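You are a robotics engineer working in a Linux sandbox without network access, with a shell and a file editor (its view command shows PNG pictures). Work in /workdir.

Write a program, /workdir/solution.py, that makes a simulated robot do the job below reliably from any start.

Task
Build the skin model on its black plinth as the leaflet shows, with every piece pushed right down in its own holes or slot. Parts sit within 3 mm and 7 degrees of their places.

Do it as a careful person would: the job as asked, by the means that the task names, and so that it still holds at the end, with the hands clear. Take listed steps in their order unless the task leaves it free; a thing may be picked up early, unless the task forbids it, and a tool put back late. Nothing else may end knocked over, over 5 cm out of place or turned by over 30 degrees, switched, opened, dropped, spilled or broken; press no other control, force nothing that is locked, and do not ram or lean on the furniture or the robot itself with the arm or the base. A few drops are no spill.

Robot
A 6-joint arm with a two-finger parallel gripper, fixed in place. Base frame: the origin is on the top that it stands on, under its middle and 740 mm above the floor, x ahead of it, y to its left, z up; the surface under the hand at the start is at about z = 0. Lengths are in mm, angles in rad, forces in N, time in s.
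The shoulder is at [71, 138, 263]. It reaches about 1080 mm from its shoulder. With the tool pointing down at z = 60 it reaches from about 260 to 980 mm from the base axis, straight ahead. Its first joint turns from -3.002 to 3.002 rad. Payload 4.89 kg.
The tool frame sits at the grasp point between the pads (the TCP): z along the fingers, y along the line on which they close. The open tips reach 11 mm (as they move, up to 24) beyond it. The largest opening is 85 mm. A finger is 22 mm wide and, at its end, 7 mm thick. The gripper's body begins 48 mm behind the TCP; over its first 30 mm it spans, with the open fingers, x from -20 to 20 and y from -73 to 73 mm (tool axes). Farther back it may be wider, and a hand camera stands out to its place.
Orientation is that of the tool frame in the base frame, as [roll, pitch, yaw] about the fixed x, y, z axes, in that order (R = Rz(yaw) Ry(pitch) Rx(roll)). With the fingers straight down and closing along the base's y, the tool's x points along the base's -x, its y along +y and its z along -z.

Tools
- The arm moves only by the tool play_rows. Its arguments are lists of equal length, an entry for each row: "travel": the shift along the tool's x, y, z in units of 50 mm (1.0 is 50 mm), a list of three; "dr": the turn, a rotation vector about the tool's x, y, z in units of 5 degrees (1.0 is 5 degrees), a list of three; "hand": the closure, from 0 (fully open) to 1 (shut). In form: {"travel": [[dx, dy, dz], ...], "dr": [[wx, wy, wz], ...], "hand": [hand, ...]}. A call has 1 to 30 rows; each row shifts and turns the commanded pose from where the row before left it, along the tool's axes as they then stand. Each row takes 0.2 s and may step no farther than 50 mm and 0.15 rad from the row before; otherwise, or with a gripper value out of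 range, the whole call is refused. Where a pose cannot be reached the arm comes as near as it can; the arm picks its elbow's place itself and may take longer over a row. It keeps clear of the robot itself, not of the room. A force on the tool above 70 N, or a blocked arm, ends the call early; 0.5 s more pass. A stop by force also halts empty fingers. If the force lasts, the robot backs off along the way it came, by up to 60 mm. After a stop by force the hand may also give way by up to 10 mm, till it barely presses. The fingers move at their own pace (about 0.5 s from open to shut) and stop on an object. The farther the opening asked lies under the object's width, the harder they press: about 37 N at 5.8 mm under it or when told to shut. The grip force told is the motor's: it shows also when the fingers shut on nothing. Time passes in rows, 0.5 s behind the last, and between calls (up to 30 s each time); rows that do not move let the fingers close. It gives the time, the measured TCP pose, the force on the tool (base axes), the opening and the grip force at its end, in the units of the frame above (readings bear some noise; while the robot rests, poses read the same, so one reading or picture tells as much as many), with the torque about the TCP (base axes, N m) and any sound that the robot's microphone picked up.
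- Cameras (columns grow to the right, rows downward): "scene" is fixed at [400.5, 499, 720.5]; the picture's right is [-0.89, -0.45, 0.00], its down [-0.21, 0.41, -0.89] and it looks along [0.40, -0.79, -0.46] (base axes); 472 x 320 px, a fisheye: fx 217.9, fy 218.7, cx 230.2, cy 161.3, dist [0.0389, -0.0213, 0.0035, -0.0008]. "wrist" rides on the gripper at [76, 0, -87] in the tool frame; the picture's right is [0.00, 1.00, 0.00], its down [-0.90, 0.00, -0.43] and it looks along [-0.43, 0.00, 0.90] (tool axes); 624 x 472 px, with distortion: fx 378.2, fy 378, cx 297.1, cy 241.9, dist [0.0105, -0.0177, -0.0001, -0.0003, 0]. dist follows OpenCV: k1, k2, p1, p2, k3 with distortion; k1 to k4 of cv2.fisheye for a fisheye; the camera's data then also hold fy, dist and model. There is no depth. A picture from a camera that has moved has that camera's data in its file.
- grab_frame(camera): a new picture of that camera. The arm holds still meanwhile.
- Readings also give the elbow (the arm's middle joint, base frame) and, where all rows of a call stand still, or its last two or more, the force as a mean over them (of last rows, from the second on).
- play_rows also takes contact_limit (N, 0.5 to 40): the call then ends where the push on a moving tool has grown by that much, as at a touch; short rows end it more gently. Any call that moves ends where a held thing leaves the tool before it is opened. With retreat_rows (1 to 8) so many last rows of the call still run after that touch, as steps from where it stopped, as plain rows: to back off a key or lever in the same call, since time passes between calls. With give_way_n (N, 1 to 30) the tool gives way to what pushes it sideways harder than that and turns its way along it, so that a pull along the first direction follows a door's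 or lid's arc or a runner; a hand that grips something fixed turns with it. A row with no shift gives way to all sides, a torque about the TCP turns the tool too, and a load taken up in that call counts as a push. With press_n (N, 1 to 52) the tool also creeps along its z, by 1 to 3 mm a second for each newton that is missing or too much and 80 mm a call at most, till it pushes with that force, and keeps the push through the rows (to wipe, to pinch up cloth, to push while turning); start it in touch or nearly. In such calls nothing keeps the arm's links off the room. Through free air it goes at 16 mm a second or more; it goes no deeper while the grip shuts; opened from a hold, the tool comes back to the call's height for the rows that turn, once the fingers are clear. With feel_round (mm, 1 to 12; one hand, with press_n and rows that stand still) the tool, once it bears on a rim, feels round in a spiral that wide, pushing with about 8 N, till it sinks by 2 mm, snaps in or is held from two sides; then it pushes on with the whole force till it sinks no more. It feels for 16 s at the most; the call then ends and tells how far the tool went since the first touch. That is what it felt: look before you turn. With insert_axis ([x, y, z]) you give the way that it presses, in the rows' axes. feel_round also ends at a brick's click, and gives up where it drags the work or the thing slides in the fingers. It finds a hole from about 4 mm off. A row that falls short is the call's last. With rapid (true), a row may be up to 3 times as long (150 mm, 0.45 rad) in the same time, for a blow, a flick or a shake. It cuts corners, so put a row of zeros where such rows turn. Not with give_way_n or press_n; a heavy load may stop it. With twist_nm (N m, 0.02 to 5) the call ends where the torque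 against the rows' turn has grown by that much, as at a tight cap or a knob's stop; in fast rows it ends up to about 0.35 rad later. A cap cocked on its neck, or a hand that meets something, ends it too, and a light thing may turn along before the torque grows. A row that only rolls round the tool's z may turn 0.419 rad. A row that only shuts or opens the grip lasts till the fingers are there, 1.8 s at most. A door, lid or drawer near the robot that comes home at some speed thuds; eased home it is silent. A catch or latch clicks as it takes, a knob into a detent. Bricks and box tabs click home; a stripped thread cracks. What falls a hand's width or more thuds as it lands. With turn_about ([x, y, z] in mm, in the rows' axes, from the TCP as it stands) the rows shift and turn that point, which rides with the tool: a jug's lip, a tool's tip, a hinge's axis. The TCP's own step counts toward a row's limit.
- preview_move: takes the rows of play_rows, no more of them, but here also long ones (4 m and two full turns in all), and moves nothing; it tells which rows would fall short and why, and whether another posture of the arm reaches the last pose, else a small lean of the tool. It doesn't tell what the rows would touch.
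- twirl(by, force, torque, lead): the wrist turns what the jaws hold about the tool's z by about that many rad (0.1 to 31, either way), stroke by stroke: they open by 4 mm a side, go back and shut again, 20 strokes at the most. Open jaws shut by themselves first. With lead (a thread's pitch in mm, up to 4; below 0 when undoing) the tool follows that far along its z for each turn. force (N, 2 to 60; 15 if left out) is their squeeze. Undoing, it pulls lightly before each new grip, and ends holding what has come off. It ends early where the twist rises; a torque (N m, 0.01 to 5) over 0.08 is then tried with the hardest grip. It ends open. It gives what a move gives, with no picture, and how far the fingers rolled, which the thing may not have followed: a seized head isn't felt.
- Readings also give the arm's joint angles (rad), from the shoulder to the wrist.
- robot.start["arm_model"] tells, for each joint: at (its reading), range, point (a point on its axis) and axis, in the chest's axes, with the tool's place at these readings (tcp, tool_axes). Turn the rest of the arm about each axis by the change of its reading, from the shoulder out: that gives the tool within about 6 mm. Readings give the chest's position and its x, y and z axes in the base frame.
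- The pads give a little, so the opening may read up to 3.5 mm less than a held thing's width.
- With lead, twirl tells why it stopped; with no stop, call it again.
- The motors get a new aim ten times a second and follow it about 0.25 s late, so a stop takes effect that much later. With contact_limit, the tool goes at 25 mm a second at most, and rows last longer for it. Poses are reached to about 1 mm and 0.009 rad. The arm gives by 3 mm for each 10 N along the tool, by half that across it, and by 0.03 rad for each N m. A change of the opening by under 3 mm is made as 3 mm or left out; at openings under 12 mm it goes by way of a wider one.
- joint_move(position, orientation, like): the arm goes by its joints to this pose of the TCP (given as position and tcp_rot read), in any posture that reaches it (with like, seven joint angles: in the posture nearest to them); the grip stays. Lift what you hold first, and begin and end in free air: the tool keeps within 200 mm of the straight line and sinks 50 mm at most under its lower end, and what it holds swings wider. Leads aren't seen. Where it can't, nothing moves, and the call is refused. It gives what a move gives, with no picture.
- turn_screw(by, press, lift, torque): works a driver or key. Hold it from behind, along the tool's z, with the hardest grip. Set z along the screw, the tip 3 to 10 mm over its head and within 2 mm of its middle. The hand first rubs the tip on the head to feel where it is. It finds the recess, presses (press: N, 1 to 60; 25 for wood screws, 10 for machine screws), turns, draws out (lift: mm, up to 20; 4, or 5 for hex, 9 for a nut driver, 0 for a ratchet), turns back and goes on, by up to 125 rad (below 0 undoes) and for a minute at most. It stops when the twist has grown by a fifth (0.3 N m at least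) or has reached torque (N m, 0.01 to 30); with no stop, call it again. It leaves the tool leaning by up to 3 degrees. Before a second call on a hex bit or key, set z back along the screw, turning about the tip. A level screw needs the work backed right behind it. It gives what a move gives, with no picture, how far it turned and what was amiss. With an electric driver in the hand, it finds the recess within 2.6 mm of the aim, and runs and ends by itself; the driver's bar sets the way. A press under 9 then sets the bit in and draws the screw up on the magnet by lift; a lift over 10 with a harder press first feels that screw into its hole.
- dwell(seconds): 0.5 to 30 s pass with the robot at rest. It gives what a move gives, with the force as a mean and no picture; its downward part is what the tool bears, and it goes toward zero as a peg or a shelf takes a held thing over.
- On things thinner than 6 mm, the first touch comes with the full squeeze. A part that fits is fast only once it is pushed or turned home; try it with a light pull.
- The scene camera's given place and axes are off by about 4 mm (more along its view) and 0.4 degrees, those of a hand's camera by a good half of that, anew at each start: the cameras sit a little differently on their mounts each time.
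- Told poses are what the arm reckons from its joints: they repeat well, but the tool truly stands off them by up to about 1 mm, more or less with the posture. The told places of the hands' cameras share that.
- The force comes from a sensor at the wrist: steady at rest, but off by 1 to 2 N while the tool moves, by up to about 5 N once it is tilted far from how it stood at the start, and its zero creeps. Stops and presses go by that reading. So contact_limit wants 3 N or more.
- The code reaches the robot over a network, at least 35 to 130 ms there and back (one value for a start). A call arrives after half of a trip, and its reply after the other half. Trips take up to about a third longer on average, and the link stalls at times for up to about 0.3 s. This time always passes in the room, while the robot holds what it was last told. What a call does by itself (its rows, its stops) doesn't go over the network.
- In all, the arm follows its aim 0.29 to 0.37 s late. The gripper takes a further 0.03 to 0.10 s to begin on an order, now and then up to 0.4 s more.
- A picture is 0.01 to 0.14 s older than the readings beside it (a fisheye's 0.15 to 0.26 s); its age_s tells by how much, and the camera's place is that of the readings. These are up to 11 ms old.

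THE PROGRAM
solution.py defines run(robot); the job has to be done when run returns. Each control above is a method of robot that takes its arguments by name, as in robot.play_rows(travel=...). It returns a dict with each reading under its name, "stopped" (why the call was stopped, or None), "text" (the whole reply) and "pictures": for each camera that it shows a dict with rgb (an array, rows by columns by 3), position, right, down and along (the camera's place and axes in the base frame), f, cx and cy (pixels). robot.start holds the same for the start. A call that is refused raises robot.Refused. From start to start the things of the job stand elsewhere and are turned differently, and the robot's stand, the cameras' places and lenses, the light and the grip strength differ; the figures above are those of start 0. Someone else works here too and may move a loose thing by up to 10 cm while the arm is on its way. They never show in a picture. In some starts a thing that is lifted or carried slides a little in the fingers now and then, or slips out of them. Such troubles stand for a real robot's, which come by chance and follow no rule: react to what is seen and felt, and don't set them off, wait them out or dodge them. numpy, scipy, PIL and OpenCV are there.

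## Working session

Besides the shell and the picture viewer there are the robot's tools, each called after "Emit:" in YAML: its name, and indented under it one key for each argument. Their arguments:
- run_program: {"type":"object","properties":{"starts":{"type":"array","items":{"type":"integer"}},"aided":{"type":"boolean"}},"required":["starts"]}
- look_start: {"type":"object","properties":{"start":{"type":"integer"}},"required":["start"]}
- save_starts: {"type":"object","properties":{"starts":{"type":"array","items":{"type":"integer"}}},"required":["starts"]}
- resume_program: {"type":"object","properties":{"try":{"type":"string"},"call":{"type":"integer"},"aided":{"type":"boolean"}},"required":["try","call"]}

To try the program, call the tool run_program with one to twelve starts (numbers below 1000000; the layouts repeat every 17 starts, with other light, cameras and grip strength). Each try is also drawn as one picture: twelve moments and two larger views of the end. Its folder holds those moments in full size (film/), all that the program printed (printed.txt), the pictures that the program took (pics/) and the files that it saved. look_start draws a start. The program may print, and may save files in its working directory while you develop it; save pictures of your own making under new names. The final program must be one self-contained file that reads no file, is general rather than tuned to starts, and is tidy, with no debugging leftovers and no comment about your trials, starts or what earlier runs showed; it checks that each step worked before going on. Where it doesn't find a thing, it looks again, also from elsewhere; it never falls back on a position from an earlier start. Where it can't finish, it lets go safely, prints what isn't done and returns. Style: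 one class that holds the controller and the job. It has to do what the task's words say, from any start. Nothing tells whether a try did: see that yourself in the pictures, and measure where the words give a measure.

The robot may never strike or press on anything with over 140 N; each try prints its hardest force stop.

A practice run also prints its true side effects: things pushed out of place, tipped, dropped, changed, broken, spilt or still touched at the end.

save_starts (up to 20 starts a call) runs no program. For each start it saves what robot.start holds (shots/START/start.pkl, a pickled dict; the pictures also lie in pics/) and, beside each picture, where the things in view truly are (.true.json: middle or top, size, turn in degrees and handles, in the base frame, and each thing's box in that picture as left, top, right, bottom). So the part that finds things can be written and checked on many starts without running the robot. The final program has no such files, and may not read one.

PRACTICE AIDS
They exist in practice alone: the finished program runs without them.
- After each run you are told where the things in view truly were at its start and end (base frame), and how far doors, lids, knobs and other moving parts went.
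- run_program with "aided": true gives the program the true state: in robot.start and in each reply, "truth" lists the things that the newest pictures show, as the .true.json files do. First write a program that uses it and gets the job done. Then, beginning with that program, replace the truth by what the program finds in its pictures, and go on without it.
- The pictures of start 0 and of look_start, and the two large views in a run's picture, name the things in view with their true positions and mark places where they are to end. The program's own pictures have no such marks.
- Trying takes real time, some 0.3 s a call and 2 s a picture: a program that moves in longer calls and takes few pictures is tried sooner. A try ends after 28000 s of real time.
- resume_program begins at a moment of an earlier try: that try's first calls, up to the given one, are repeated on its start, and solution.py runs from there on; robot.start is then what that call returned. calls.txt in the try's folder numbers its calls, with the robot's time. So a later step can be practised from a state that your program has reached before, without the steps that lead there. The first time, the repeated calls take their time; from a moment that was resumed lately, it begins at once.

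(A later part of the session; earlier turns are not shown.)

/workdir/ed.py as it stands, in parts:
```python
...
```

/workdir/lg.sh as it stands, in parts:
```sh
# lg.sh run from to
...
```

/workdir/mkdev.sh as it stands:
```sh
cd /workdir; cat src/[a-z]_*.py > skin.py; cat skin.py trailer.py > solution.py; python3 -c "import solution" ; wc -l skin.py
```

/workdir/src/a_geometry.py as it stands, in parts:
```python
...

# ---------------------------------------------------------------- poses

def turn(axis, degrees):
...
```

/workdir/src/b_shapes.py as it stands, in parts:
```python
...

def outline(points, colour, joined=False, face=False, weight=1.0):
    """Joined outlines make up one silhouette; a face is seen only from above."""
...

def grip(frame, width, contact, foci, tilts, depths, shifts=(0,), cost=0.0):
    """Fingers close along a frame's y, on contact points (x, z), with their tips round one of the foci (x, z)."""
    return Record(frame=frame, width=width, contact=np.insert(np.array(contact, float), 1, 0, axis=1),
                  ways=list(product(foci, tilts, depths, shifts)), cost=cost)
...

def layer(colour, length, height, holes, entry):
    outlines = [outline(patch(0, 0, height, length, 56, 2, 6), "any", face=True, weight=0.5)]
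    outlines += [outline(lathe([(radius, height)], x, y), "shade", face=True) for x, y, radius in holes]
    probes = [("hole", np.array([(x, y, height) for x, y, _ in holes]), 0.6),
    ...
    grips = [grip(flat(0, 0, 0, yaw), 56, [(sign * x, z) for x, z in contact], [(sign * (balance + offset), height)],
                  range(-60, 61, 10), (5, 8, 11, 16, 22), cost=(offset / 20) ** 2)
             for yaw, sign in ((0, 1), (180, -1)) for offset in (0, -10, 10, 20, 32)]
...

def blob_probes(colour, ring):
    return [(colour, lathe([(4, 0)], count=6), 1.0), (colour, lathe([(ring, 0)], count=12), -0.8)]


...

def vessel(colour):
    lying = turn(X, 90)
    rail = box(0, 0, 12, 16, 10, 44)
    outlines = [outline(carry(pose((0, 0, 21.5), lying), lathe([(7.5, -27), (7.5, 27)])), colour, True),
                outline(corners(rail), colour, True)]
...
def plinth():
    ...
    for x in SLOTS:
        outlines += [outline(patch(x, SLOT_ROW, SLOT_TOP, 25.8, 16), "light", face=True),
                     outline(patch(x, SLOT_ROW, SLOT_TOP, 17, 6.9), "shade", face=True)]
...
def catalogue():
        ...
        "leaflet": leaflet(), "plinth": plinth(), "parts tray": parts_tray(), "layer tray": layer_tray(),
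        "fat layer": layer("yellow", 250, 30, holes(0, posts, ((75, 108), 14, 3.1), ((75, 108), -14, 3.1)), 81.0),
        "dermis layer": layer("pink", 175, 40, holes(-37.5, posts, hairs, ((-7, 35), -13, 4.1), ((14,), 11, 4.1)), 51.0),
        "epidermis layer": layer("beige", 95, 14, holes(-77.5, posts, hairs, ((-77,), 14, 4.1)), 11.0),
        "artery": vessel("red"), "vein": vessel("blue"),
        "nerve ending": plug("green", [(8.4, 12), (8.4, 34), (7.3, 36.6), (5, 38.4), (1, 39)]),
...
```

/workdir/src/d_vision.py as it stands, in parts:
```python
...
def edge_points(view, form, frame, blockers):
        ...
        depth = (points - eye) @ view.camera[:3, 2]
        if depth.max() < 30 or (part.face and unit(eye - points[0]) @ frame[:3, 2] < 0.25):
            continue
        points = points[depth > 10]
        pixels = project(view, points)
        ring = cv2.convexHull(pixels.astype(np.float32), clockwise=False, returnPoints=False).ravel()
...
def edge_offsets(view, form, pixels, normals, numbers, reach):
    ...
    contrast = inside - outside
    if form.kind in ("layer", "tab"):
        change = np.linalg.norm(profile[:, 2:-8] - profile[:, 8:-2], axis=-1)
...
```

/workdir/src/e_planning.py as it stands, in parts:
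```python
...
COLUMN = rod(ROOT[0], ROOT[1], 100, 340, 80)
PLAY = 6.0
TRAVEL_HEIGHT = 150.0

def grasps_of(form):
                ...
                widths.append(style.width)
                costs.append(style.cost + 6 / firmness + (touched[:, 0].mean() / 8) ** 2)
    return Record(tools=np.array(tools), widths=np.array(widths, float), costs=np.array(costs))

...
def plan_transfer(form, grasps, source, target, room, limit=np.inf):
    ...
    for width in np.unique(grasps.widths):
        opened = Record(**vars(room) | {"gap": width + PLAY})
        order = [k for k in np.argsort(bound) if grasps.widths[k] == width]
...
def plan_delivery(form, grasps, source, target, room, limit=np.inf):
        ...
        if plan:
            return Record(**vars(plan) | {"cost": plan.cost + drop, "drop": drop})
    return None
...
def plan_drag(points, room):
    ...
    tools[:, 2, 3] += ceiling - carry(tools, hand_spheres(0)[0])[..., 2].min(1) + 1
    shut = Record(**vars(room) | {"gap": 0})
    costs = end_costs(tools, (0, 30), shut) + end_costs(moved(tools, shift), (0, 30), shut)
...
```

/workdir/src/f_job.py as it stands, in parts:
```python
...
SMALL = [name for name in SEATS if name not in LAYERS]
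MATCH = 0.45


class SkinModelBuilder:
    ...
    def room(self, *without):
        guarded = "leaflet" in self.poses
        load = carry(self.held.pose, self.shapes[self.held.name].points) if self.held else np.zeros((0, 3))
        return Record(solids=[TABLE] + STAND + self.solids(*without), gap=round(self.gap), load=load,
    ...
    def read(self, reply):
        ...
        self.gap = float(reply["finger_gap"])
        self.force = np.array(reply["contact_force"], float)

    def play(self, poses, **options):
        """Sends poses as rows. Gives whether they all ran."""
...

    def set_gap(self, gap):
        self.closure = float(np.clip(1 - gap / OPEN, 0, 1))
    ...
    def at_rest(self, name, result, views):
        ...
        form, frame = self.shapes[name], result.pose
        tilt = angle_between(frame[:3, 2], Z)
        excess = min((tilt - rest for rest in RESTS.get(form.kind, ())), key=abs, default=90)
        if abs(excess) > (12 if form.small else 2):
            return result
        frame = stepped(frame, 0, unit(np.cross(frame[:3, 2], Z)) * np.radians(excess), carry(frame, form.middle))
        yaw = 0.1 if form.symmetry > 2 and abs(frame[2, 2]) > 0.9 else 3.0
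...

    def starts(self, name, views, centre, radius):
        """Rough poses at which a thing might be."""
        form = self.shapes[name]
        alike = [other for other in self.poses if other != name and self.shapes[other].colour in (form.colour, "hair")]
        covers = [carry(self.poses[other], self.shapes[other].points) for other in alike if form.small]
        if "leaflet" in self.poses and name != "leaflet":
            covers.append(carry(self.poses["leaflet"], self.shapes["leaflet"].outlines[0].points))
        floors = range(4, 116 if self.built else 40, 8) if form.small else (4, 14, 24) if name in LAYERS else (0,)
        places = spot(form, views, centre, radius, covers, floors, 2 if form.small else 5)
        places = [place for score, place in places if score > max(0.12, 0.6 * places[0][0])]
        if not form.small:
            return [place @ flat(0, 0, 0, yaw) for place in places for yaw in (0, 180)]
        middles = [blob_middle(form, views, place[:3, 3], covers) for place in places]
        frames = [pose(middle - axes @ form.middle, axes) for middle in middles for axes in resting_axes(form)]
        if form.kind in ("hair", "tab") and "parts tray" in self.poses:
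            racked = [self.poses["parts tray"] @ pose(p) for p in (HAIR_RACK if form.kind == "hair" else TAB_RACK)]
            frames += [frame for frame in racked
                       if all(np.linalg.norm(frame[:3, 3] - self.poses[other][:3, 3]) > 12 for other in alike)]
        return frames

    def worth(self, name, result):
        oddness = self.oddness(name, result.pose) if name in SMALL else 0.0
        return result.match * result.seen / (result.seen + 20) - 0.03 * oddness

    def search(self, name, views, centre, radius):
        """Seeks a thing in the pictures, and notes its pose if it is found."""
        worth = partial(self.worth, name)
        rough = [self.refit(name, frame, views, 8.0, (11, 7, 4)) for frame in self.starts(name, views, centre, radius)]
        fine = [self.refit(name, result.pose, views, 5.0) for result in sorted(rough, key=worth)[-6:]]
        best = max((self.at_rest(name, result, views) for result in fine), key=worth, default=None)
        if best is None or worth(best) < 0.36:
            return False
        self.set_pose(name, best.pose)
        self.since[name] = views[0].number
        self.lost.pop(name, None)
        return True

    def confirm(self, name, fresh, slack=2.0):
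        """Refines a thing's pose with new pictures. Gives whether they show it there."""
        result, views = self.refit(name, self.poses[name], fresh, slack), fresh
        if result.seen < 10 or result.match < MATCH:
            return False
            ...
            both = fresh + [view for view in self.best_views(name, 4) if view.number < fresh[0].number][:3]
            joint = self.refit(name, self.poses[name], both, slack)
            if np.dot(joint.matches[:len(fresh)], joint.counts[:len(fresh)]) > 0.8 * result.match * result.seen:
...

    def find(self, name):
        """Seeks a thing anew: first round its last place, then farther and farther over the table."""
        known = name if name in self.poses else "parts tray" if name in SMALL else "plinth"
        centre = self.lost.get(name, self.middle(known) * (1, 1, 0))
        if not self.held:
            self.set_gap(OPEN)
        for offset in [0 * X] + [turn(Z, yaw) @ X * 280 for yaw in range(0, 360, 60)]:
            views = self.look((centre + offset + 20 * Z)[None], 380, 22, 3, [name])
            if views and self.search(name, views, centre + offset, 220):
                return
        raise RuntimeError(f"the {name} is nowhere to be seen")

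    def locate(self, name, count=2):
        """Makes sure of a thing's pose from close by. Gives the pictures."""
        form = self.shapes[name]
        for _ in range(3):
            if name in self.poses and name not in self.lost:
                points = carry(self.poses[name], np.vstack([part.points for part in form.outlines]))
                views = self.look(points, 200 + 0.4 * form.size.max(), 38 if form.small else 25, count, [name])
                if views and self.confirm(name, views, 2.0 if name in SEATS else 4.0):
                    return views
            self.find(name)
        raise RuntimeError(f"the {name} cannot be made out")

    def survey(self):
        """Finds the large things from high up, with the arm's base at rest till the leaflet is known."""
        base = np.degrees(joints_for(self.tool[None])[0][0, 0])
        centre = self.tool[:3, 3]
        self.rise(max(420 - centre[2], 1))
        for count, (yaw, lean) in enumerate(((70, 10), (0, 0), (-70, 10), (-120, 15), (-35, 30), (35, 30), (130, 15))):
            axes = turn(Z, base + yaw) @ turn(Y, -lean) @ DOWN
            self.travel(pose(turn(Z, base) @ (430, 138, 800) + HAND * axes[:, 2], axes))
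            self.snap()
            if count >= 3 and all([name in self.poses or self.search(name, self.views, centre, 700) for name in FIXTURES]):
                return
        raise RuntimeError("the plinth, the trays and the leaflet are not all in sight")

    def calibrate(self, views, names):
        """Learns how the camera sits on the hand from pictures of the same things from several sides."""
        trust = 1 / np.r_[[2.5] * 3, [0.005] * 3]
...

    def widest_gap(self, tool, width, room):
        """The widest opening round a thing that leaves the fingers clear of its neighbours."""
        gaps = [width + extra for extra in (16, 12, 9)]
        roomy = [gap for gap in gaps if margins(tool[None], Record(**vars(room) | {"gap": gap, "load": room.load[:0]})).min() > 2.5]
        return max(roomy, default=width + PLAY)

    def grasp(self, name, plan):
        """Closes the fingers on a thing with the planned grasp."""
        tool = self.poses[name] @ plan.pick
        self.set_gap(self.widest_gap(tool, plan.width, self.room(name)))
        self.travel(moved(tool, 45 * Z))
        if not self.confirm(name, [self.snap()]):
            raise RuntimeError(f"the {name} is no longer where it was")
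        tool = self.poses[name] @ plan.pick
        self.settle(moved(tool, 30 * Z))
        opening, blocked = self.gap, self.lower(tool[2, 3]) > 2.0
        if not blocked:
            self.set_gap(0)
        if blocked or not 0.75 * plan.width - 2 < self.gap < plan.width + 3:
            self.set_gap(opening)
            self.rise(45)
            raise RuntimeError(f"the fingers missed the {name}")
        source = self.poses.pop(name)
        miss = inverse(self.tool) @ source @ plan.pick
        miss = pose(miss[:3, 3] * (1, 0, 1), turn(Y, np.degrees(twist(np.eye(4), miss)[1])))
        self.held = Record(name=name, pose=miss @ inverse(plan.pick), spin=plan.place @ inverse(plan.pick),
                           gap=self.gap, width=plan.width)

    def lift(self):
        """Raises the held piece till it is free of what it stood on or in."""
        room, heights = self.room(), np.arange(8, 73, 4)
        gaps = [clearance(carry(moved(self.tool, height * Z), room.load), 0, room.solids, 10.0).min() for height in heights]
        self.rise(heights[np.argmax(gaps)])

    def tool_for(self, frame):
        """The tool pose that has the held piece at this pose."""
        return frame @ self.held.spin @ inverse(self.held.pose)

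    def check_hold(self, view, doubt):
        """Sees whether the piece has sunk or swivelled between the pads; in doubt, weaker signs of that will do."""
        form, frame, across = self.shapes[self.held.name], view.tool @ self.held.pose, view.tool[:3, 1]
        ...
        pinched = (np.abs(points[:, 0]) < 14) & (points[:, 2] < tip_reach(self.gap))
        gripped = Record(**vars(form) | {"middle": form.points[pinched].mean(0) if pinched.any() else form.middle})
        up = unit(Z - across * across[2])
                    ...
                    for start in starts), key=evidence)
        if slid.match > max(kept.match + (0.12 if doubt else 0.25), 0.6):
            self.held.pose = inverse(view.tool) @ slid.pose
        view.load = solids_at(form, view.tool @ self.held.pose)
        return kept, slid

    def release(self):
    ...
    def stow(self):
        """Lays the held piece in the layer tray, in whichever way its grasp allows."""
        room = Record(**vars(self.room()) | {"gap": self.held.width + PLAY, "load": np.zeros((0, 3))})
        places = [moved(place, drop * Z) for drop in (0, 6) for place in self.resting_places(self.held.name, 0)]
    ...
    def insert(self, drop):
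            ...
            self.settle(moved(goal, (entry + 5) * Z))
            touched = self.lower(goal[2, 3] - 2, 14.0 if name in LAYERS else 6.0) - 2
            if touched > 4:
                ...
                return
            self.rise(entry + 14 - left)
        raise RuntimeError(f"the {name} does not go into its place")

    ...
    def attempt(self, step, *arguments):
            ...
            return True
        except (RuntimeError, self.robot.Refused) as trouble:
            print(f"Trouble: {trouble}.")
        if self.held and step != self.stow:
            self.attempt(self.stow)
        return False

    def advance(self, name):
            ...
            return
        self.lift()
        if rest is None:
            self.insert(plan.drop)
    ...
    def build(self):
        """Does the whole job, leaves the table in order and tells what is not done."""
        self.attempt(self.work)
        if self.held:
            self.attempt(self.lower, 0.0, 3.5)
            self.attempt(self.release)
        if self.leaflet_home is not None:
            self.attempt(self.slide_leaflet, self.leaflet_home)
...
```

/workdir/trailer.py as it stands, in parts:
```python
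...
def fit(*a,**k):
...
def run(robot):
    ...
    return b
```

```bash
cd /workdir; python3 - <<'E'
from ed import *
f='f_job.py'
rep(f,'''(0.12 if doubt else 0.25), 0.6)''','''(0.15 if doubt else 0.28), 0.65)''')
rep(f,'''        return kept, slid
''','')
rep(f,'''        self.force = np.array(reply["contact_force"], float)
''','''        self.force = np.array(reply["contact_force"], float)
        self.pull = -reply.get("mean force", self.force)[2]
''')
rep(f,'''    def set_gap(self, gap):''','''    def weigh(self):
        """The downward pull on the tool at rest."""
        self.play([self.aim] * 5)
        return self.pull

    def set_gap(self, gap):''')
block(f,'    def widest_gap','    def tool_for','''    def widest_gap(self, tool, width, room):
        """The widest opening round a thing from which the fingers can close without meeting its neighbours."""
        gap = width + PLAY
        for wider in width + np.array([9, 12, 16]):
            if margins(tool[None], changed(room, gap=wider, load=NO_LOAD)).min() < 2.5:
                break
            gap = wider
        return gap

    def grasp(self, name, plan):
        """Closes the fingers on a thing with the planned grasp."""
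        tool = self.poses[name] @ plan.pick
        self.set_gap(self.widest_gap(tool, plan.width, self.room(name)))
        self.travel(moved(tool, 45 * Z))
        if not self.confirm(name, [self.snap()]):
            raise RuntimeError(f"the {name} is no longer where it was")
        tool = self.poses[name] @ plan.pick
        self.settle(moved(tool, 30 * Z))
        opening, pull = self.gap, self.weigh() + DENSITY * self.shapes[name].size.prod()
        blocked = self.lower(tool[2, 3]) > 2.0
        if not blocked:
            self.set_gap(0)
        if blocked or not 0.75 * plan.width - 2 < self.gap < plan.width + 1.5:
            self.set_gap(opening)
            self.rise(45)
            raise RuntimeError(f"the fingers missed the {name}")
        source = self.poses.pop(name)
        miss = inverse(self.tool) @ source @ plan.pick
        miss = pose(miss[:3, 3] * (1, 0, 1), turn(Y, np.degrees(twist(np.eye(4), miss)[1])))
        self.held = Record(name=name, pose=miss @ inverse(plan.pick), spin=plan.place @ inverse(plan.pick),
                           gap=self.gap, width=plan.width, pull=pull)

    def lift(self):
        """Raises the held piece till it is free of what it stood on or in. If that hangs on, it is rocked loose."""
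        name, start, room, heights = self.held.name, self.aim, self.room(), np.arange(12, 93, 4)
        gaps = [clearance(carry(moved(start, height * Z), room.load), 0, room.solids, 10.0).min() for height in heights]
        for angle in (0, 7, -7, 14, -14):
            rocked = stepped(start, 0, np.radians(angle) * start[:3, 1], (start @ self.held.pose)[:3, 3])
            self.move([[rocked]], 7.0, contact_limit=10) if angle else None
            for height in (7, heights[np.argmax(gaps)]):
                self.move([[moved(rocked, height * Z)]], 12.0)
                if self.weigh() > self.held.pull + 1.3:
                    break
            else:
                return
            self.move([[start]], 7.0)
        self.release()
        raise RuntimeError(f"the {name} is caught on something")

''')
rep(f,'''            self.move([[rocked]], 7.0, contact_limit=10) if angle else None
''','''            if angle:
                self.move([[rocked]], 7.0, contact_limit=10)
''')
rep(f,'''            touched = self.lower(goal''','''            self.held.pull = self.weigh()
            touched = self.lower(goal''')
rep(f,'''            self.rise(entry + 14 - left)
''','''            self.lift()
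''')
rep(f,'''Record(**vars(self.room()) | {"gap": self.held.width + PLAY, "load": np.zeros((0, 3))})''','changed(self.room(), gap=self.held.width + PLAY, load=NO_LOAD)')
rep(f,'''if self.held else np.zeros((0, 3))''','if self.held else NO_LOAD')
rep(f,'''Record(**vars(form) | {"middle": form.points[pinched].mean(0) if pinched.any() else form.middle})''','changed(form, middle=form.points[pinched].mean(0)) if pinched.any() else form')
rep(f,'MATCH = 0.45\n','MATCH = 0.45\nDENSITY = 7.5e-6  # weight of a piece, in N per cubic mm of its bounding box\n')
e='e_planning.py'
rep(e,'''Record(**vars(room) | {"gap": width + PLAY})''','changed(room, gap=width + PLAY)')
rep(e,'''Record(**vars(room) | {"gap": 0})''','changed(room, gap=0)')
rep(e,'''Record(**vars(plan) | {"cost": plan.cost + drop, "drop": drop})''','changed(plan, cost=plan.cost + drop, drop=drop)')
rep(e,'PLAY = 6.0\n','NO_LOAD = np.zeros((0, 3))\nPLAY = 6.0\n')
rep(e,'''                costs.append(style.cost + 6 / firmness + (touched[:, 0].mean() / 8) ** 2)''','''                costs.append(style.cost + 6 / firmness + (touched[:, 0].mean() / 8) ** 2
                             + (7 / touched[:, 2].min()) ** 2)''')
rep('a_geometry.py','''# ---------------------------------------------------------------- poses
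''','''def changed(record, **fields):
    return Record(**vars(record) | fields)


# ---------------------------------------------------------------- poses
''')
rep('b_shapes.py','(5, 8, 11, 16, 22)','(9, 12, 16, 22)')
# confirm: rolled vessels
rep(f,'''        result, views = self.refit(name, self.poses[name], fresh, slack), fresh
        if result.seen''','''        frame = self.poses[name]
        rolls = (0, 40, -40, 81, -81) if self.shapes[name].kind == "vessel" and len(fresh) > 1 else (0,)
        starts = [stepped(frame, 0, np.radians(roll) * frame[:3, 1], carry(frame, TUBE)) for roll in rolls]
        fits = [self.refit(name, start, fresh, slack) for start in starts]
        best = int(np.argmax([evidence(result) - 8 * bool(roll) for result, roll in zip(fits, rolls)]))
        result, views = fits[best], fresh
        if result.seen''')
rep(f,'joint = self.refit(name, self.poses[name], both, slack)','joint = self.refit(name, starts[best], both, slack)')
rep('b_shapes.py','''def vessel(colour):
    lying = turn(X, 90)
    rail = box(0, 0, 12, 16, 10, 44)
    outlines = [outline(carry(pose((0, 0, 21.5), lying)''','''TUBE = np.array([0, 0, 21.5])


def vessel(colour):
    lying = turn(X, 90)
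    rail = box(0, 0, 12, 16, 10, 44)
    outlines = [outline(carry(pose(TUBE, lying)''')
E
sh mkdev.sh
cat > t40.py <<'E'
# replay of two-view confirms of vessels
from off import *
import glob,re
for run in sorted(glob.glob('runs/018_*')):
    run=run[5:]; V,st,s0=frames(run); out=[]
    for m in re.finditer(r'\[(\d+)\] height_over_seat (artery|vein) \S+ v(\d+)',open(f'runs/{run}/dev.txt').read()):
        c,n,j=int(m[1]),m[2],int(m[3]); b=restore(st,c-1,s0); b.views=V[:j+1]; b.since={k:j-1 for k in b.poses}
        if n not in b.poses: continue
        ok=b.confirm(n,V[j-1:j+1]); t=[t for v in V[j-1:j+1] for t in v.truth if n in t['name']][-1]; tl=angle_between(b.poses[n][:3,2],Z)
        if not ok or abs(tl-t['tilt'])>6: out.append(f"{c} {n} {ok} {tl:.0f}/{t['tilt']}")
        else: out.append('.')
    print(run,*out)
E
python3 t40.py
```

```text
1575 skin.py
018_start1 . . . . . . . .
018_start11 . . . 162 vein False 0/0 . . . . .
018_start12 . . . . . . . .
018_start13 . . . . . . . .
018_start14 . . . .
018_start15 129 artery True 0/8 . . .
018_start16 . . . . . . . .
018_start4 117 artery True 6/0 . . 167 vein True 17/81 . . . . . .
018_start6 . . . . . . . . . . . . .
018_start8 . . . . .
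```

```bash
cd /workdir; sh lg.sh 018_start11 150 163 150 | tail -8; cat > t41.py <<'E'
from off import *
V,st,s0=frames('018_start11'); b=restore(st,161,s0); print(sorted(k for k in st if 140<k<170))
j=[v.number for v in V if v.call<=162][-1]; n='vein'; frame=b.poses[n]; ims=[]
for roll in (0,40,-40,81,-81):
    r=b.refit(n,stepped(frame,0,np.radians(roll)*frame[:3,1],carry(frame,TUBE)),V[j-1:j+1]); print(roll,np.round(r.matches,2),r.counts,desc(b.shapes[n],r.pose))
E
python3 t41.py
```

```text
[150] grasp vein gap 54.1 lean 41 cost 7.0 tool [18.5 -0. 35.8] yaw -0.0 tilt 140.0 (9s)
[154] check_hold vein ERR [-0.3 -0.2 0.8] tilt 0/0 -> ERR [-0.3 -0.2 0.8] tilt 0/0 v44 gap 54.1 k0.98 s0.97 slid [-0.3 0.1 1.6] -0.1 
[155] settle [ 0.45 -0.26 0.15] [-0. -0.24 0.15] 
[156] rows {'contact_limit': 3.5} z 40.3 F [-2.8, -0.6, 1.1] gap 54.1 | row 4:  changed by [-0.2 0.1 -9.7]
[156] lower left 3.5 F [-2.8 -0.6 1.1] 
[158] release vein d[-98.15 241.72 -31.48] r[ -0.17 0.22 -97.31] 
[162] confirm vein True v46 [ 420.1 -699.6 18.3] yaw 83.5 tilt 0.0 d[ 0.59 -0.31 -0.39] r[ 0.25 -0.02 -0.14] m[0.95 0.99] n[87 79] 
[162] height_over_seat vein inf v46 mid [-98.5 241.2 -31.9] ERR [ 0.1 -0.6 -0.7] tilt 0/0
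[158]
0 [0.55 0.3 ] [86.0, 78.0] [ 420.  -699.2   18.3] yaw 83.3 tilt 3.1
40 [0.59 0.23] [84.0, 91.0] [ 419.4 -704.    19.9] yaw 84.0 tilt 37.7
-40 [0.5  0.35] [103.0, 57.0] [ 420.6 -695.3   19.6] yaw 83.9 tilt 38.1
81 [0.24 0.2 ] [93.0, 101.0] [ 419.1 -706.8   24.7] yaw 83.9 tilt 82.3
-81 [0.47 0.23] [105.0, 94.0] [ 420.9 -692.7   23.9] yaw 82.5 tilt 78.2
```

```bash
cd /workdir; python3 - <<'E'
from ed import *
f='d_vision.py'
rep(f,'if form.kind in ("layer", "tab"):','if form.grips and form.kind != "leaflet":')
E
sh mkdev.sh; python3 t41.py; python3 t33.py | grep -v tab; python3 t36.py | cut -c1-100
```

```text
1575 skin.py
[158]
0 [0.86 0.99] [86.0, 78.0] [ 420.  -699.1   18.4] yaw 83.4 tilt 3.8
40 [0.69 0.57] [84.0, 90.0] [ 419.3 -704.7   20.5] yaw 84.3 tilt 44.8
-40 [0.61 0.94] [101.0, 57.0] [ 420.4 -695.7   19.7] yaw 83.2 tilt 33.5
81 [0.33 0.5 ] [93.0, 101.0] [ 419.1 -706.8   24.8] yaw 87.0 tilt 81.2
-81 [0.67 0.61] [109.0, 86.0] [ 420.7 -693.3   22.4] yaw 82.8 tilt 62.6
('artery', False) 7 match [0.94 0.96 0.98] shift [0.85 2.45] false [0.3  0.38]
('artery', True) 224 match [0.72 0.92 0.97] shift [1.16 2.87] false [0.17 0.42]
('first hair', False) 44 match [0.79 0.84 0.93] shift [1.31 2.16] false [0.08 0.46]
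('first hair', True) 116 match [0.69 0.86 0.95] shift [1.29 2.3 ] false [0.14 0.44]
('mole', False) 26 match [0.71 0.85 0.96] shift [0.66 1.2 ] false [0.15 0.28]
('mole', True) 180 match [1. 1. 1.] shift [0.94 1.88] false [0.09 0.24]
('nerve ending', False) 60 match [0.87 0.93 0.98] shift [1.86 2.62] false [0.   0.21]
('nerve ending', True) 168 match [0.62 0.72 0.82] shift [1.26 2.33] false [0.   0.21]
('oil gland', False) 37 match [0.69 0.74 0.84] shift [1.01 1.86] false [0.07 0.23]
('oil gland', True) 203 match [0.61 0.74 0.86] shift [1.08 2.14] false [0.07 0.26]
('second hair', False) 61 match [0.75 0.84 0.91] shift [1.44 2.63] false [0.09 0.56]
('second hair', True) 114 match [0.71 0.84 0.91] shift [1.2  2.07] false [0.15 0.55]
('sweat gland', False) 60 match [0.71 0.84 0.93] shift [0.75 1.68] false [0.09 0.3 ]
('sweat gland', True) 158 match [0.75 0.84 0.93] shift [0.74 1.84] false [0.01 0.19]
('third hair', False) 111 match [0.77 0.83 0.91] shift [1.39 2.36] false [0.14 0.52]
('third hair', True) 104 match [0.79 0.9  0.95] shift [1.33 2.69] false [0.14 0.52]
('vein', False) 15 match [0.84 0.9  0.93] shift [0.92 1.75] false [0.09 0.38]
('vein', True) 177 match [0.8  0.88 0.96] shift [1.13 2.86] false [0.13 0.37]Traceback (most recent call last):
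  File "/workdir/t36.py", line 5, in <module>
    b.held=Record(name=n,pose=held.copy()); form=b.shapes[n]; k,s=b.check_hold(v,len(sys.argv)>1)
                                                              ^^^
TypeError: cannot unpack non-iterable NoneType object
```

```bash
cd /workdir; cat > t42.py <<'E'
from off import *
rows=[]
for run,c in (('018_start13',260),('018_start1',200),('018_start11',230),('018_start6',230),('018_start16',200)):
    V,st,s0=frames(run); b=restore(st,c,s0); n='epidermis layer'; T=b.poses[n]; ims=[]
    for side in (-1,1):
        g=np.array([[(x,28*side,z) for x in np.arange(-52,52,.4)] for z in np.arange(20,-6,-.4)]); P=carry(T,g)
        C=[v for v in V if c-25<v.call<c+200 and sample(open_map(v),project(v,P)).mean()>.95 and np.linalg.norm(v.camera[:3,3]-T[:3,3])<400]
        C.sort(key=lambda v:-unit(v.camera[:3,3]-T[:3,3])@T[:3,1]*side)
        for v in (C[0],C[min(3,len(C)-1)]):
            ims.append((255*sample(smooth(v),project(v,P))**.75).astype(np.uint8)); print(round(float(unit(v.camera[:3,3]-T[:3,3])@T[:3,1]*side),2),end=' ')
    print(); rows+=ims
sheet(rows,4)
E
rm -f v/a.png; python3 t42.py
```

```text
0.91 0.42 0.73 0.09 
0.38 0.28 0.2 0.06 
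0.45 0.33 0.55 0.19 
0.92 0.46 0.52 0.43 
0.7 0.41 0.54 0.45 
```

View /workdir/v/a.png

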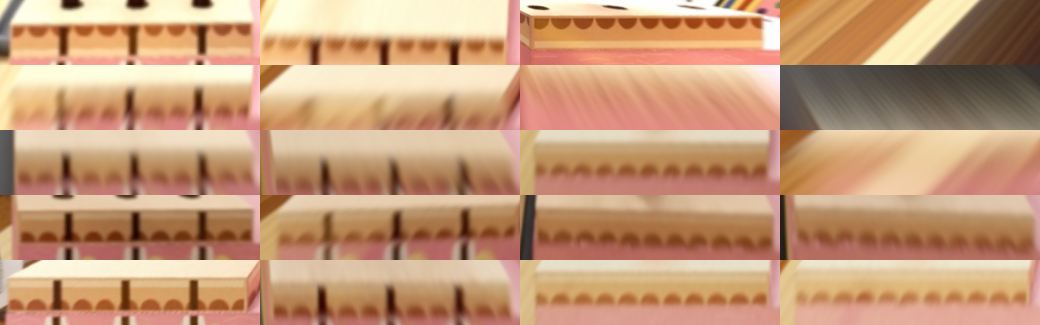

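```bash
cd /workdir; python3 - <<'E'
from ed import *
s='b_shapes.py'
block(s,'def outline(','\n\ndef grip(','''def outline(points, colour, joined=False, face=None, weight=1.0):
    """Joined outlines make up one silhouette; one that lies in a face is given that face's outward normal."""
    return Record(points=points, colour=colour, joined=joined, face=face, weight=weight)
''')
block(s,'def layer(','\n\ndef blob_probes','''def layer(colour, length, height, through, blind, entry):
    """A block with holes (x, y, radius) that go right through it, those for the posts first, and blind ones."""
    body = box(0, 0, 0, height, length, 56)
    outlines = [outline(corners(body)[(corners(body) - body.frame[:3, 3]) @ face > 0], "any", face=face, weight=0.5)
                for face in (X, -X, Y, -Y, Z, -Z)]
    outlines += [outline(lathe([(radius, height)], x, y), "shade", face=Z) for x, y, radius in through + blind]
    outlines += [outline(lathe([(radius, 0)], x, y), "shade", face=-Z) for x, y, radius in through]
    probes = [("hole", np.array([(x, y, height) for x, y, _ in through + blind]), 0.6),
              (colour, patch(0, 0, height, length - 16, 36, 3, 7), 0.4),
              (colour, border(height, length + 24, 80), -0.2)]
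    balance, grips = (through[0][0] + through[1][0]) / 4, []
    for (yaw, sign), roll in product(((0, 1), (180, -1)), (0, 90, 180, 270)):
        width, depth = (height, 56) if roll % 180 else (56, height)
        frame = body.frame @ pose(axes=turn(X, roll) @ turn(Z, yaw))
        contact = list(product(sign * np.arange(-70, 41, 2), np.arange(1, depth, 2) - depth / 2))
        grips += [grip(frame, width, contact, [(sign * (balance + offset), depth / 2)], range(-60, 61, 10),
                       (9, 12, 16, 22), cost=(offset / 20) ** 2) for offset in ((0, 20) if roll else (0, -10, 10, 20, 32))]
    return shape("layer", [body], outlines, probes, grips, 1, colour, entry)
''')
rep(s,'"light", face=True','"light", face=Z'); rep(s,'"shade", face=True','"shade", face=Z')
block(s,'        "fat layer": layer(','        "artery": vessel','''        "fat layer": layer("yellow", 250, 30, holes(0, posts), holes(0, ((75, 108), 14, 3.1), ((75, 108), -14, 3.1)), 81.0),
        "dermis layer": layer("pink", 175, 40, holes(-37.5, posts, hairs), holes(-37.5, ((-7, 35), -13, 4.1), ((14,), 11, 4.1)), 51.0),
        "epidermis layer": layer("beige", 95, 14, holes(-77.5, posts, hairs, ((-77,), 14, 4.1)), [], 11.0),
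''')
d='d_vision.py'
rep(d,'''        if depth.max() < 30 or (part.face and unit(eye - points[0]) @ frame[:3, 2] < 0.25):
            continue
        points = points[depth > 10]
''','''        if depth.max() < 30:
            continue
        if part.face is not None:
            normal = frame[:3, :3] @ part.face
            if unit(eye - points[0]) @ normal < 0.25 or (part.colour == "any" and normal[2] < 0.5):
                continue
        points = points[depth > 10]
''')
block(d,'RESTS = ',None,'''def scallop_balance(frame, views, blockers):
    """Above zero if the pictures show the scallops on the epidermis's sides along its lower edge, where they belong."""
    along, balance = np.arange(-42.5, 43, 0.5), 0.0
    for view, side in product(views, (-1, 1)):
        eye = view.camera[:3, 3]
        points = carry(frame, [[(x, 28.2 * side, z) for x in along] for z in (2, 3, 4, 5, 9, 10, 11, 12)])
        if side * unit(eye - frame[:3, 3]) @ frame[:3, 1] > 0.35:
            pixels = project(view, points)
            shown = sample(open_map(view), pixels) * in_sight(eye, points, blockers)
            tone = np.log(sample(smooth(view), pixels)[..., 1] + 0.02)
            ripple = np.abs((np.gradient(tone, axis=1) * shown) @ np.exp(2j * np.pi * along / 9.5))
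            balance += ripple[:4].mean() - ripple[4:].mean()
    return balance


RESTS = {"plug": (0, 90, 180), "vessel": (0, 81), "hair": (90,), "tab": (90,), "layer": (0, 90, -90, 180)}


def resting_axes(form):
    """Ways in which a piece may stand, lean or lie; for a layer, with its length along x."""
    if form.kind == "layer":
        leans = [(0, 0), (12, 0), (-12, 0), (25, 0), (-25, 0), (0, 20), (0, -20)]
        return [turn(Y, pitch) @ turn(X, roll + extra) @ turn(Z, yaw)
                for (pitch, extra), roll, yaw in product(leans, range(0, 360, 90), (0, 180))]
    if form.kind == "vessel":
        return [turn(Z, yaw) @ turn(Y, tilt) for tilt in (0, 35, -35, 81, -81, 120, -120) for yaw in range(0, 180, 30)]
    tilts = {"plug": (35, 90, 140), "hair": (90, 70), "tab": (0, 90)}[form.kind]
    yaws = range(0, 360, 15 if form.kind == "hair" else 30)
    leaning = [turn(Z, yaw) @ turn(X, tilt) for tilt in tilts for yaw in yaws]
    return leaning + [turn(X, tilt) for tilt in (0, 180) if form.kind == "plug"]


''')
f='f_job.py'
rep(f,'''        tilt = angle_between(frame[:3, 2], Z)
        excess = min((tilt - rest for rest in RESTS.get(form.kind, ())), key=abs, default=90)''','''        axis = frame[:3, 2 if form.small else np.abs(frame[2, :3]).argmax()]
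        excess = min((angle_between(axis, Z) - rest for rest in RESTS.get(form.kind, ())), key=abs, default=90)''')
rep(f,'unit(np.cross(frame[:3, 2], Z)) * np.radians(excess)','unit(np.cross(axis, Z)) * np.radians(excess)')
block(f,'    def starts(','    def confirm(','''    def starts(self, name, views, centre, radius):
        """Rough poses at which a thing might be."""
        form, strayed = self.shapes[name], name in self.since
        others = [other for other in self.poses if other in SEATS and other != name and form.grips
                  and (self.shapes[other].small or self.shapes[other].colour == form.colour)]
        covers = [carry(self.poses[other], self.shapes[other].points) for other in others if form.small]
        if "leaflet" in self.poses and name != "leaflet":
            covers.append(carry(self.poses["leaflet"], self.shapes["leaflet"].outlines[0].points))
        floors = range(4, 112 if strayed else 40, 8) if name in SEATS else (0,)
        places = spot(form, views, centre, radius, covers, floors, 2 if form.small else 5)
        places = [place for score, place in places if score > max(0.12, 0.6 * places[0][0])]
        if name in LAYERS and strayed:
            return [place @ pose((form.size[2] - np.abs(axes[2, 1:]) @ form.size[1:] / 2) * Z - axes @ form.middle, axes)
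                    for place in places[:3] for axes in resting_axes(form)]
        if not form.small:
            return [place @ flat(0, 0, 0, yaw) for place in places for yaw in (0, 180)]
        middles = [blob_middle(form, views, place[:3, 3], covers) for place in places]
        frames = [pose(middle - axes @ form.middle, axes) for middle in middles for axes in resting_axes(form)]
        if form.kind in ("hair", "tab"):
            frames += [self.poses["parts tray"] @ pose(p) for p in (HAIR_RACK if form.kind == "hair" else TAB_RACK)]
        return frames

    def worth(self, name, result):
        """How believable a fit is; not at all where another piece is known to be."""
        middle = carry(result.pose, self.shapes[name].middle)
        if any(np.linalg.norm(self.middle(other) - middle) < 7 for other in self.poses if other != name):
            return 0.0
        oddness = self.oddness(name, result.pose) if name in SMALL else 0.0
        return result.match * result.seen / (result.seen + 20) - 0.03 * oddness

    def search(self, name, views, centre, radius):
        """Seeks a thing in the pictures, and notes its pose if it is found."""
        worth = partial(self.worth, name)
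        rough = [self.refit(name, frame, views, 8.0, (11, 7, 4)) for frame in self.starts(name, views, centre, radius)]
        fine = [self.refit(name, result.pose, views, 5.0) for result in sorted(rough, key=worth)[-6:]]
        best = max((self.at_rest(name, result, views) for result in fine), key=worth, default=None)
        if best is not None and name in LAYERS:
            middle = pose(self.shapes[name].middle)
            turned = [best.pose @ middle @ pose(axes=turn(axis, 180)) @ inverse(middle) for axis in (X, Y, Z)]
            best = max([best] + [self.refit(name, frame, views) for frame in turned], key=evidence)
        if best is None or worth(best) < 0.36:
            return False
        self.set_pose(name, best.pose)
        self.since[name] = views[0].number
        self.lost.pop(name, None)
        return True

''')
block(f,'    def find(','    def survey(','''    def find(self, name):
        """Seeks a thing anew: first round its last place, then farther and farther over the table."""
        known = name if name in self.poses else "parts tray" if name in SMALL else "plinth"
        centre = self.lost.get(name, self.middle(known) * (1, 1, 0))
        if not self.held:
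            self.set_gap(OPEN)
        ring = [centre + turn(Z, yaw) @ X * 280 for yaw in range(0, 360, 60)]
        for spot_at in [centre, centre] + ring + [self.middle(other) * (1, 1, 0) for other in FIXTURES[:3]]:
            views = self.look((spot_at + 20 * Z)[None], 380, 22, 3, [name])
            if views and self.search(name, views, spot_at, 220):
                return
        raise LookupError(f"the {name} is nowhere to be seen")

    def locate(self, name, count=2):
        """Makes sure of a thing's pose from close by. Gives the pictures."""
        form = self.shapes[name]
        for _ in range(4):
            if name in self.poses and name not in self.lost:
                points = carry(self.poses[name], np.vstack([part.points for part in form.outlines]))
                views = self.look(points, 200 + 0.4 * form.size.max(), 38 if form.small else 25, count, [name])
                if views and self.confirm(name, views, 2.0 if name in SEATS else 4.0):
                    return views
            self.find(name)
            if name == "epidermis layer":
                self.read_print(name)
        raise RuntimeError(f"the {name} cannot be made out")

    def read_print(self, name):
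        """Tells from its printed sides which way up the epidermis is, as its holes look alike from both faces."""
        form, views = self.shapes[name], []
        for _ in range(3):
            views += self.look(carry(self.poses[name], form.points), 230, 55, 2, [name])
            balance = scallop_balance(self.poses[name], views, self.solids(name)) if self.confirm(name, views) else 0.0
            if balance < -1:
                self.poses[name] = self.poses[name] @ pose(2 * form.middle, turn(Y, 180))
            if abs(balance) > 1:
                return

''')
rep(f,'''        except (RuntimeError, self.robot.Refused) as trouble:
            print(f"Trouble: {trouble}.")
        if self.held and step != self.stow:
            self.attempt(self.stow)
        return False
''','''        except (RuntimeError, self.robot.Refused) as trouble:
            print(f"Trouble: {trouble}.")
        if self.held and step != self.stow:
            self.attempt(self.stow)
        return False
''')
rep(f,'''        self.attempt(self.work)
''','''        try:
            self.attempt(self.work)
        except LookupError as trouble:
            print(f"Giving up: {trouble}.")
''')
E
sh mkdev.sh; cat > t43.py <<'E'
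from off import *
for run,c in (('018_start13',260),('018_start1',200),('018_start11',230),('018_start6',230),('018_start16',200)):
    V,st,s0=frames(run); b=restore(st,c,s0); n='epidermis layer'; T=b.poses[n]
    C=[v for v in V if c-25<v.call<c+200 and np.linalg.norm(v.camera[:3,3]-T[:3,3])<400]
    print(run,[round(x,1) for x in (scallop_balance(T,[v],b.solids(n)) for v in C) if x])
E
python3 t43.py
cat > t44.py <<'E'
# initial perception on recorded pictures
from off import *
import sys,glob,re,skin
for run in sorted(glob.glob('runs/018_*')):
    run=run[5:]; V,st,s0=frames(run); c=min(k for k in st if 'advance' in st[k]['step']); b=restore(st,c,s0); ref=dict(b.poses); txt=open(f'runs/{run}/dev.txt').read()
    cl=int(re.search(r'\[(\d+)\] search fat layer',txt)[1]); cs=int(re.search(r'\[(\d+)\] search fat tab',txt)[1]); out=[]; t0=time.time(); W=[]
    b.poses={n:b.poses[n] for n in FIXTURES}; b.poses['leaflet']=b.leaflet_home if b.leaflet_home is not None else ref['leaflet']; b.since=dict.fromkeys(b.poses,0)
    for n in LAYERS+SMALL[::-1]:
        vs=[v for v in V if v.call<=(cl if n in LAYERS else cs)][-4:]
        if not b.search(n,vs,b.middle('layer tray' if n in LAYERS else 'parts tray'),220 if n in LAYERS else 300): out.append(n+' MISSING'); continue
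        W.append(b.worth(n,b.refit(n,b.poses[n],vs))); form=b.shapes[n]
        e=min(np.linalg.norm(b.middle(n)-carry(ref[k],form.middle))+angle_between(b.poses[n][:3,2 if form.small else 0],ref[k][:3,2 if form.small else 0])/5 for k in ref if k==n or ('hair' in k and 'hair' in n))
        if e>2.5: out.append(f'{n} {e:.1f}')
    print(run,round(time.time()-t0),np.round(sorted(W)[:3],2),out,flush=True)
E
python3 t44.py
```

```text
1632 skin.py
018_start13 [np.float64(-3.8), np.float64(-4.0), np.float64(-1.0), np.float64(7.7), np.float64(5.7), np.float64(6.7), np.float64(6.8), np.float64(1.3), np.float64(0.8), np.float64(4.0), np.float64(7.4)]
018_start1 [np.float64(0.2), np.float64(4.1), np.float64(0.0), np.float64(2.1), np.float64(1.8), np.float64(-0.1)]
018_start11 [np.float64(3.0), np.float64(2.1), np.float64(4.5), np.float64(5.6), np.float64(4.2), np.float64(5.3), np.float64(1.3), np.float64(5.5), np.float64(1.2), np.float64(3.0), np.float64(4.5), np.float64(1.0)]
018_start6 [np.float64(3.3), np.float64(4.0), np.float64(2.9), np.float64(2.2), np.float64(0.3), np.float64(0.7), np.float64(0.8), np.float64(2.9), np.float64(1.7), np.float64(3.2), np.float64(2.5), np.float64(2.6)]
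018_start16 [np.float64(2.0), np.float64(4.3), np.float64(3.7), np.float64(0.1), np.float64(1.8), np.float64(5.2), np.float64(2.4), np.float64(7.5), np.float64(1.1), np.float64(2.3), np.float64(4.2)]
018_start1 17 [0.63 0.71 0.72] ['oil gland 5.3', 'vein 5.2']
018_start11 14 [0.59 0.71 0.73] []
018_start12 15 [0.7  0.7  0.71] []
018_start13 15 [0.63 0.63 0.67] []
018_start14 16 [0.67 0.76 0.76] []
018_start15 14 [0.71 0.73 0.73] []
018_start16 15 [0.72 0.72 0.73] []
018_start4 16 [0.66 0.71 0.72] ['epidermis tab 4.5']
018_start6 16 [0.62 0.66 0.67] ['mole 6.7']
018_start8 16 [0.56 0.74 0.74] []
```

```bash
cd /workdir; cat > t43.py <<'E'
from off import *
V,st,s0=frames('018_start13'); b=restore(st,260,s0); n='epidermis layer'; T=b.poses[n]
for v in V:
    if 235<v.call<460 and np.linalg.norm(v.camera[:3,3]-T[:3,3])<400:
        x=scallop_balance(T,[v],b.solids(n)); t=[t for t in v.truth if 'epidermis layer' in t['name']]
        if x: print(v.call,round(x,1),t and (t[0]['centre'],t[0]['yaw'],t[0]['tilt']),np.round(b.middle(n),1))
E
python3 t43.py
```

```text
245 -3.8 ([600.0, -61.0, 95.0], -56.0, 180) [598.6 -61.7  95.8]
251 -4.0 ([600.0, -61.0, 95.0], -56.0, 180) [598.6 -61.7  95.8]
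260 -1.0 ([600.0, -61.0, 95.0], -56.0, 180) [598.6 -61.7  95.8]
262 7.7 ([600.0, -61.0, 95.0], -56.0, 180) [598.6 -61.7  95.8]
304 5.7 ([600.0, -61.0, 95.0], -56.0, 180) [598.6 -61.7  95.8]
356 6.7 ([600.0, -61.0, 95.0], -56.0, 180) [598.6 -61.7  95.8]
369 6.8 ([602.0, -60.0, 95.0], -56.0, 180) [598.6 -61.7  95.8]
421 1.3 ([602.0, -60.0, 95.0], -55.0, 180) [598.6 -61.7  95.8]
438 0.8 ([602.0, -60.0, 95.0], -55.0, 180) [598.6 -61.7  95.8]
451 4.0 ([603.0, -57.0, 95.0], -54.0, 180) [598.6 -61.7  95.8]
458 7.4 ([603.0, -57.0, 95.0], -54.0, 180) [598.6 -61.7  95.8]
```

```bash
cd /workdir; cat > t43.py <<'E'
from off import *
V,st,s0=frames('018_start13'); b=restore(st,260,s0); n='epidermis layer'; T0=b.poses[n]; ims=[]
for v in V:
    if v.call in (245,251,260,262,304,356,369,458):
        T=b.refit(n,T0,[v]).pose; side=np.sign((v.camera[:3,3]-T[:3,3])@T[:3,1])
        g=np.array([[(x,28*side,z) for x in np.arange(-52,52,.4)] for z in np.arange(20,-6,-.4)]); P=carry(T,g)
        ims.append((255*sample(smooth(v),project(v,P))**.75).astype(np.uint8))
        print(v.call,round(scallop_balance(T0,[v],b.solids(n)),1),round(scallop_balance(T,[v],b.solids(n)),1),round(float(unit(v.camera[:3,3]-T[:3,3])@T[:3,1]),2),np.round((inverse(T0)@T)[:3,3],1))
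sheet(ims,4)
E
rm -f v/a.png; python3 t43.py
```

```text
245 -3.8 -3.5 0.72 [-0.   0.  -0.6]
251 -4.0 -3.6 0.73 [-0.   0.  -0.6]
260 -1.0 -1.9 0.43 [ 0.8 -0.9 -0.5]
262 7.7 1.0 -0.55 [ 0.7 -0.7 -0.6]
304 5.7 4.1 -0.36 [ 0.5 -0.  -0.8]
356 6.7 3.3 -0.39 [-0.  -0.2 -0.7]
369 6.8 1.5 -0.41 [-0.3 -2.2 -0.7]
458 7.4 5.6 -0.88 [ 1.6  0.3 -0.6]
```

View /workdir/v/a.png

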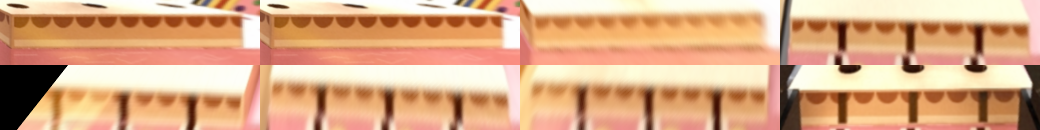

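```bash
cd /workdir; python3 - <<'E'
from ed import *
block('d_vision.py','def scallop_balance','\n\nRESTS','''def scallop_balance(frame, views, blockers):
    """Above zero if the pictures show the scallops on the epidermis's sides along its lower edge, where they belong."""
    along, heights, balance = np.arange(-44, 44.1, 0.5), np.arange(-1, 16), 0.0
    between_hairs = np.abs(along[:, None] - (-27, 0, 27)).min(1) > 4.5
    for view, side in product(views, (-1, 1)):
        eye = view.camera[:3, 3]
        points = carry(frame, [[(x, 28.2 * side, z) for x in along] for z in heights])
        if side * unit(eye - frame[:3, 3]) @ frame[:3, 1] > 0.5:
            pixels = project(view, points)
            shown = sample(open_map(view), pixels) * in_sight(eye, points, blockers) * between_hairs
            tone = np.log(sample(smooth(view), pixels)[..., 1] + 0.02)
            ripple = np.abs((np.gradient(tone, axis=1) * shown) @ np.exp(2j * np.pi * along / 9.5))
            balance += np.mean(ripple * np.clip(7 - heights, -2, 2))
    return balance
''')
rep('f_job.py','worth(best) < 0.36','worth(best) < 0.42')
E
sh mkdev.sh; cat > t43.py <<'E'
from off import *
for run,c in (('018_start13',260),('018_start1',200),('018_start11',230),('018_start6',230),('018_start16',200),('018_start4',230)):
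    V,st,s0=frames(run); b=restore(st,c,s0); n='epidermis layer'; T=b.poses[n]
    C=[v for v in V if c-25<v.call<c+300 and np.linalg.norm(v.camera[:3,3]-T[:3,3])<400]
    print(run,[round(float(x),1) for x in (scallop_balance(b.refit(n,T,[v]).pose,[v],b.solids(n)) for v in C) if x])
E
python3 t43.py
```

```text
1633 skin.py
018_start13 [-0.8, -0.9, -1.7, -1.9, -2.0, 0.4, -1.7, -1.7, -0.0, 0.3]
018_start1 [0.1, 0.0, 2.2, 2.0]
018_start11 [1.1, 1.9, 2.2, 0.7, 1.1, 1.9, 1.4]
018_start6 [2.1, 0.9, 0.8, 2.0, 2.0, 2.1, 0.7, 0.6, 1.8, 0.6, 0.4]
018_start16 [0.9, 2.2, 1.8, 2.2, 2.1, 1.0, 0.0, 0.7]
018_start4 [0.8, 1.8, 1.9, 1.9, 1.9, 1.4, 1.4, 1.3]
```

```bash
cd /workdir; python3 - <<'E'
s=open('trailer.py').read()
s=s.replace("_wrap('lower',","_wrap('weigh',lambda s,a,o,b,h:f\"{o:.2f} over {o-h.pull:.2f}\" if h else None)\n_wrap('read_print',lambda s,a,o,b,h:_e(b[a[0]],s.poses[a[0]]))\n_wrap('lower',")
s=s.replace('''v{len(s.views)-1} gap {s.gap} foot(tool) {np.round(s.held.pose[:3,3]-h.pose[:3,3],2)} rot {np.round(np.degrees(twist(h.pose,s.held.pose)),2)} {_m(2)} slid {np.round((inverse(s.tool)@_last[-1].pose)[:3,3]-h.pose[:3,3],1)} {np.degrees(twist(h.pose,inverse(s.tool)@_last[-1].pose))[1]:.1f}")''','''v{len(s.views)-1} gap {s.gap} k {_last[-11 if s.shapes[h.name].kind=='vessel' else -3].match:.2f} s {max(r.match for r in _last[-2:]):.2f}")''')
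s=s.replace("del _last[:-8]","del _last[:-12]")
s=s.replace("    _pk.dump(dict(poses=b.poses","    import resource; _log('RSS',resource.getrusage(0).ru_maxrss//1000)\n    _pk.dump(dict(poses=b.poses")
open('trailer.py','w').write(s)
E
sh mkdev.sh; rm -rf runs/00[2-9]_* runs/01[0-2]_*
```

```text
1633 skin.py
```

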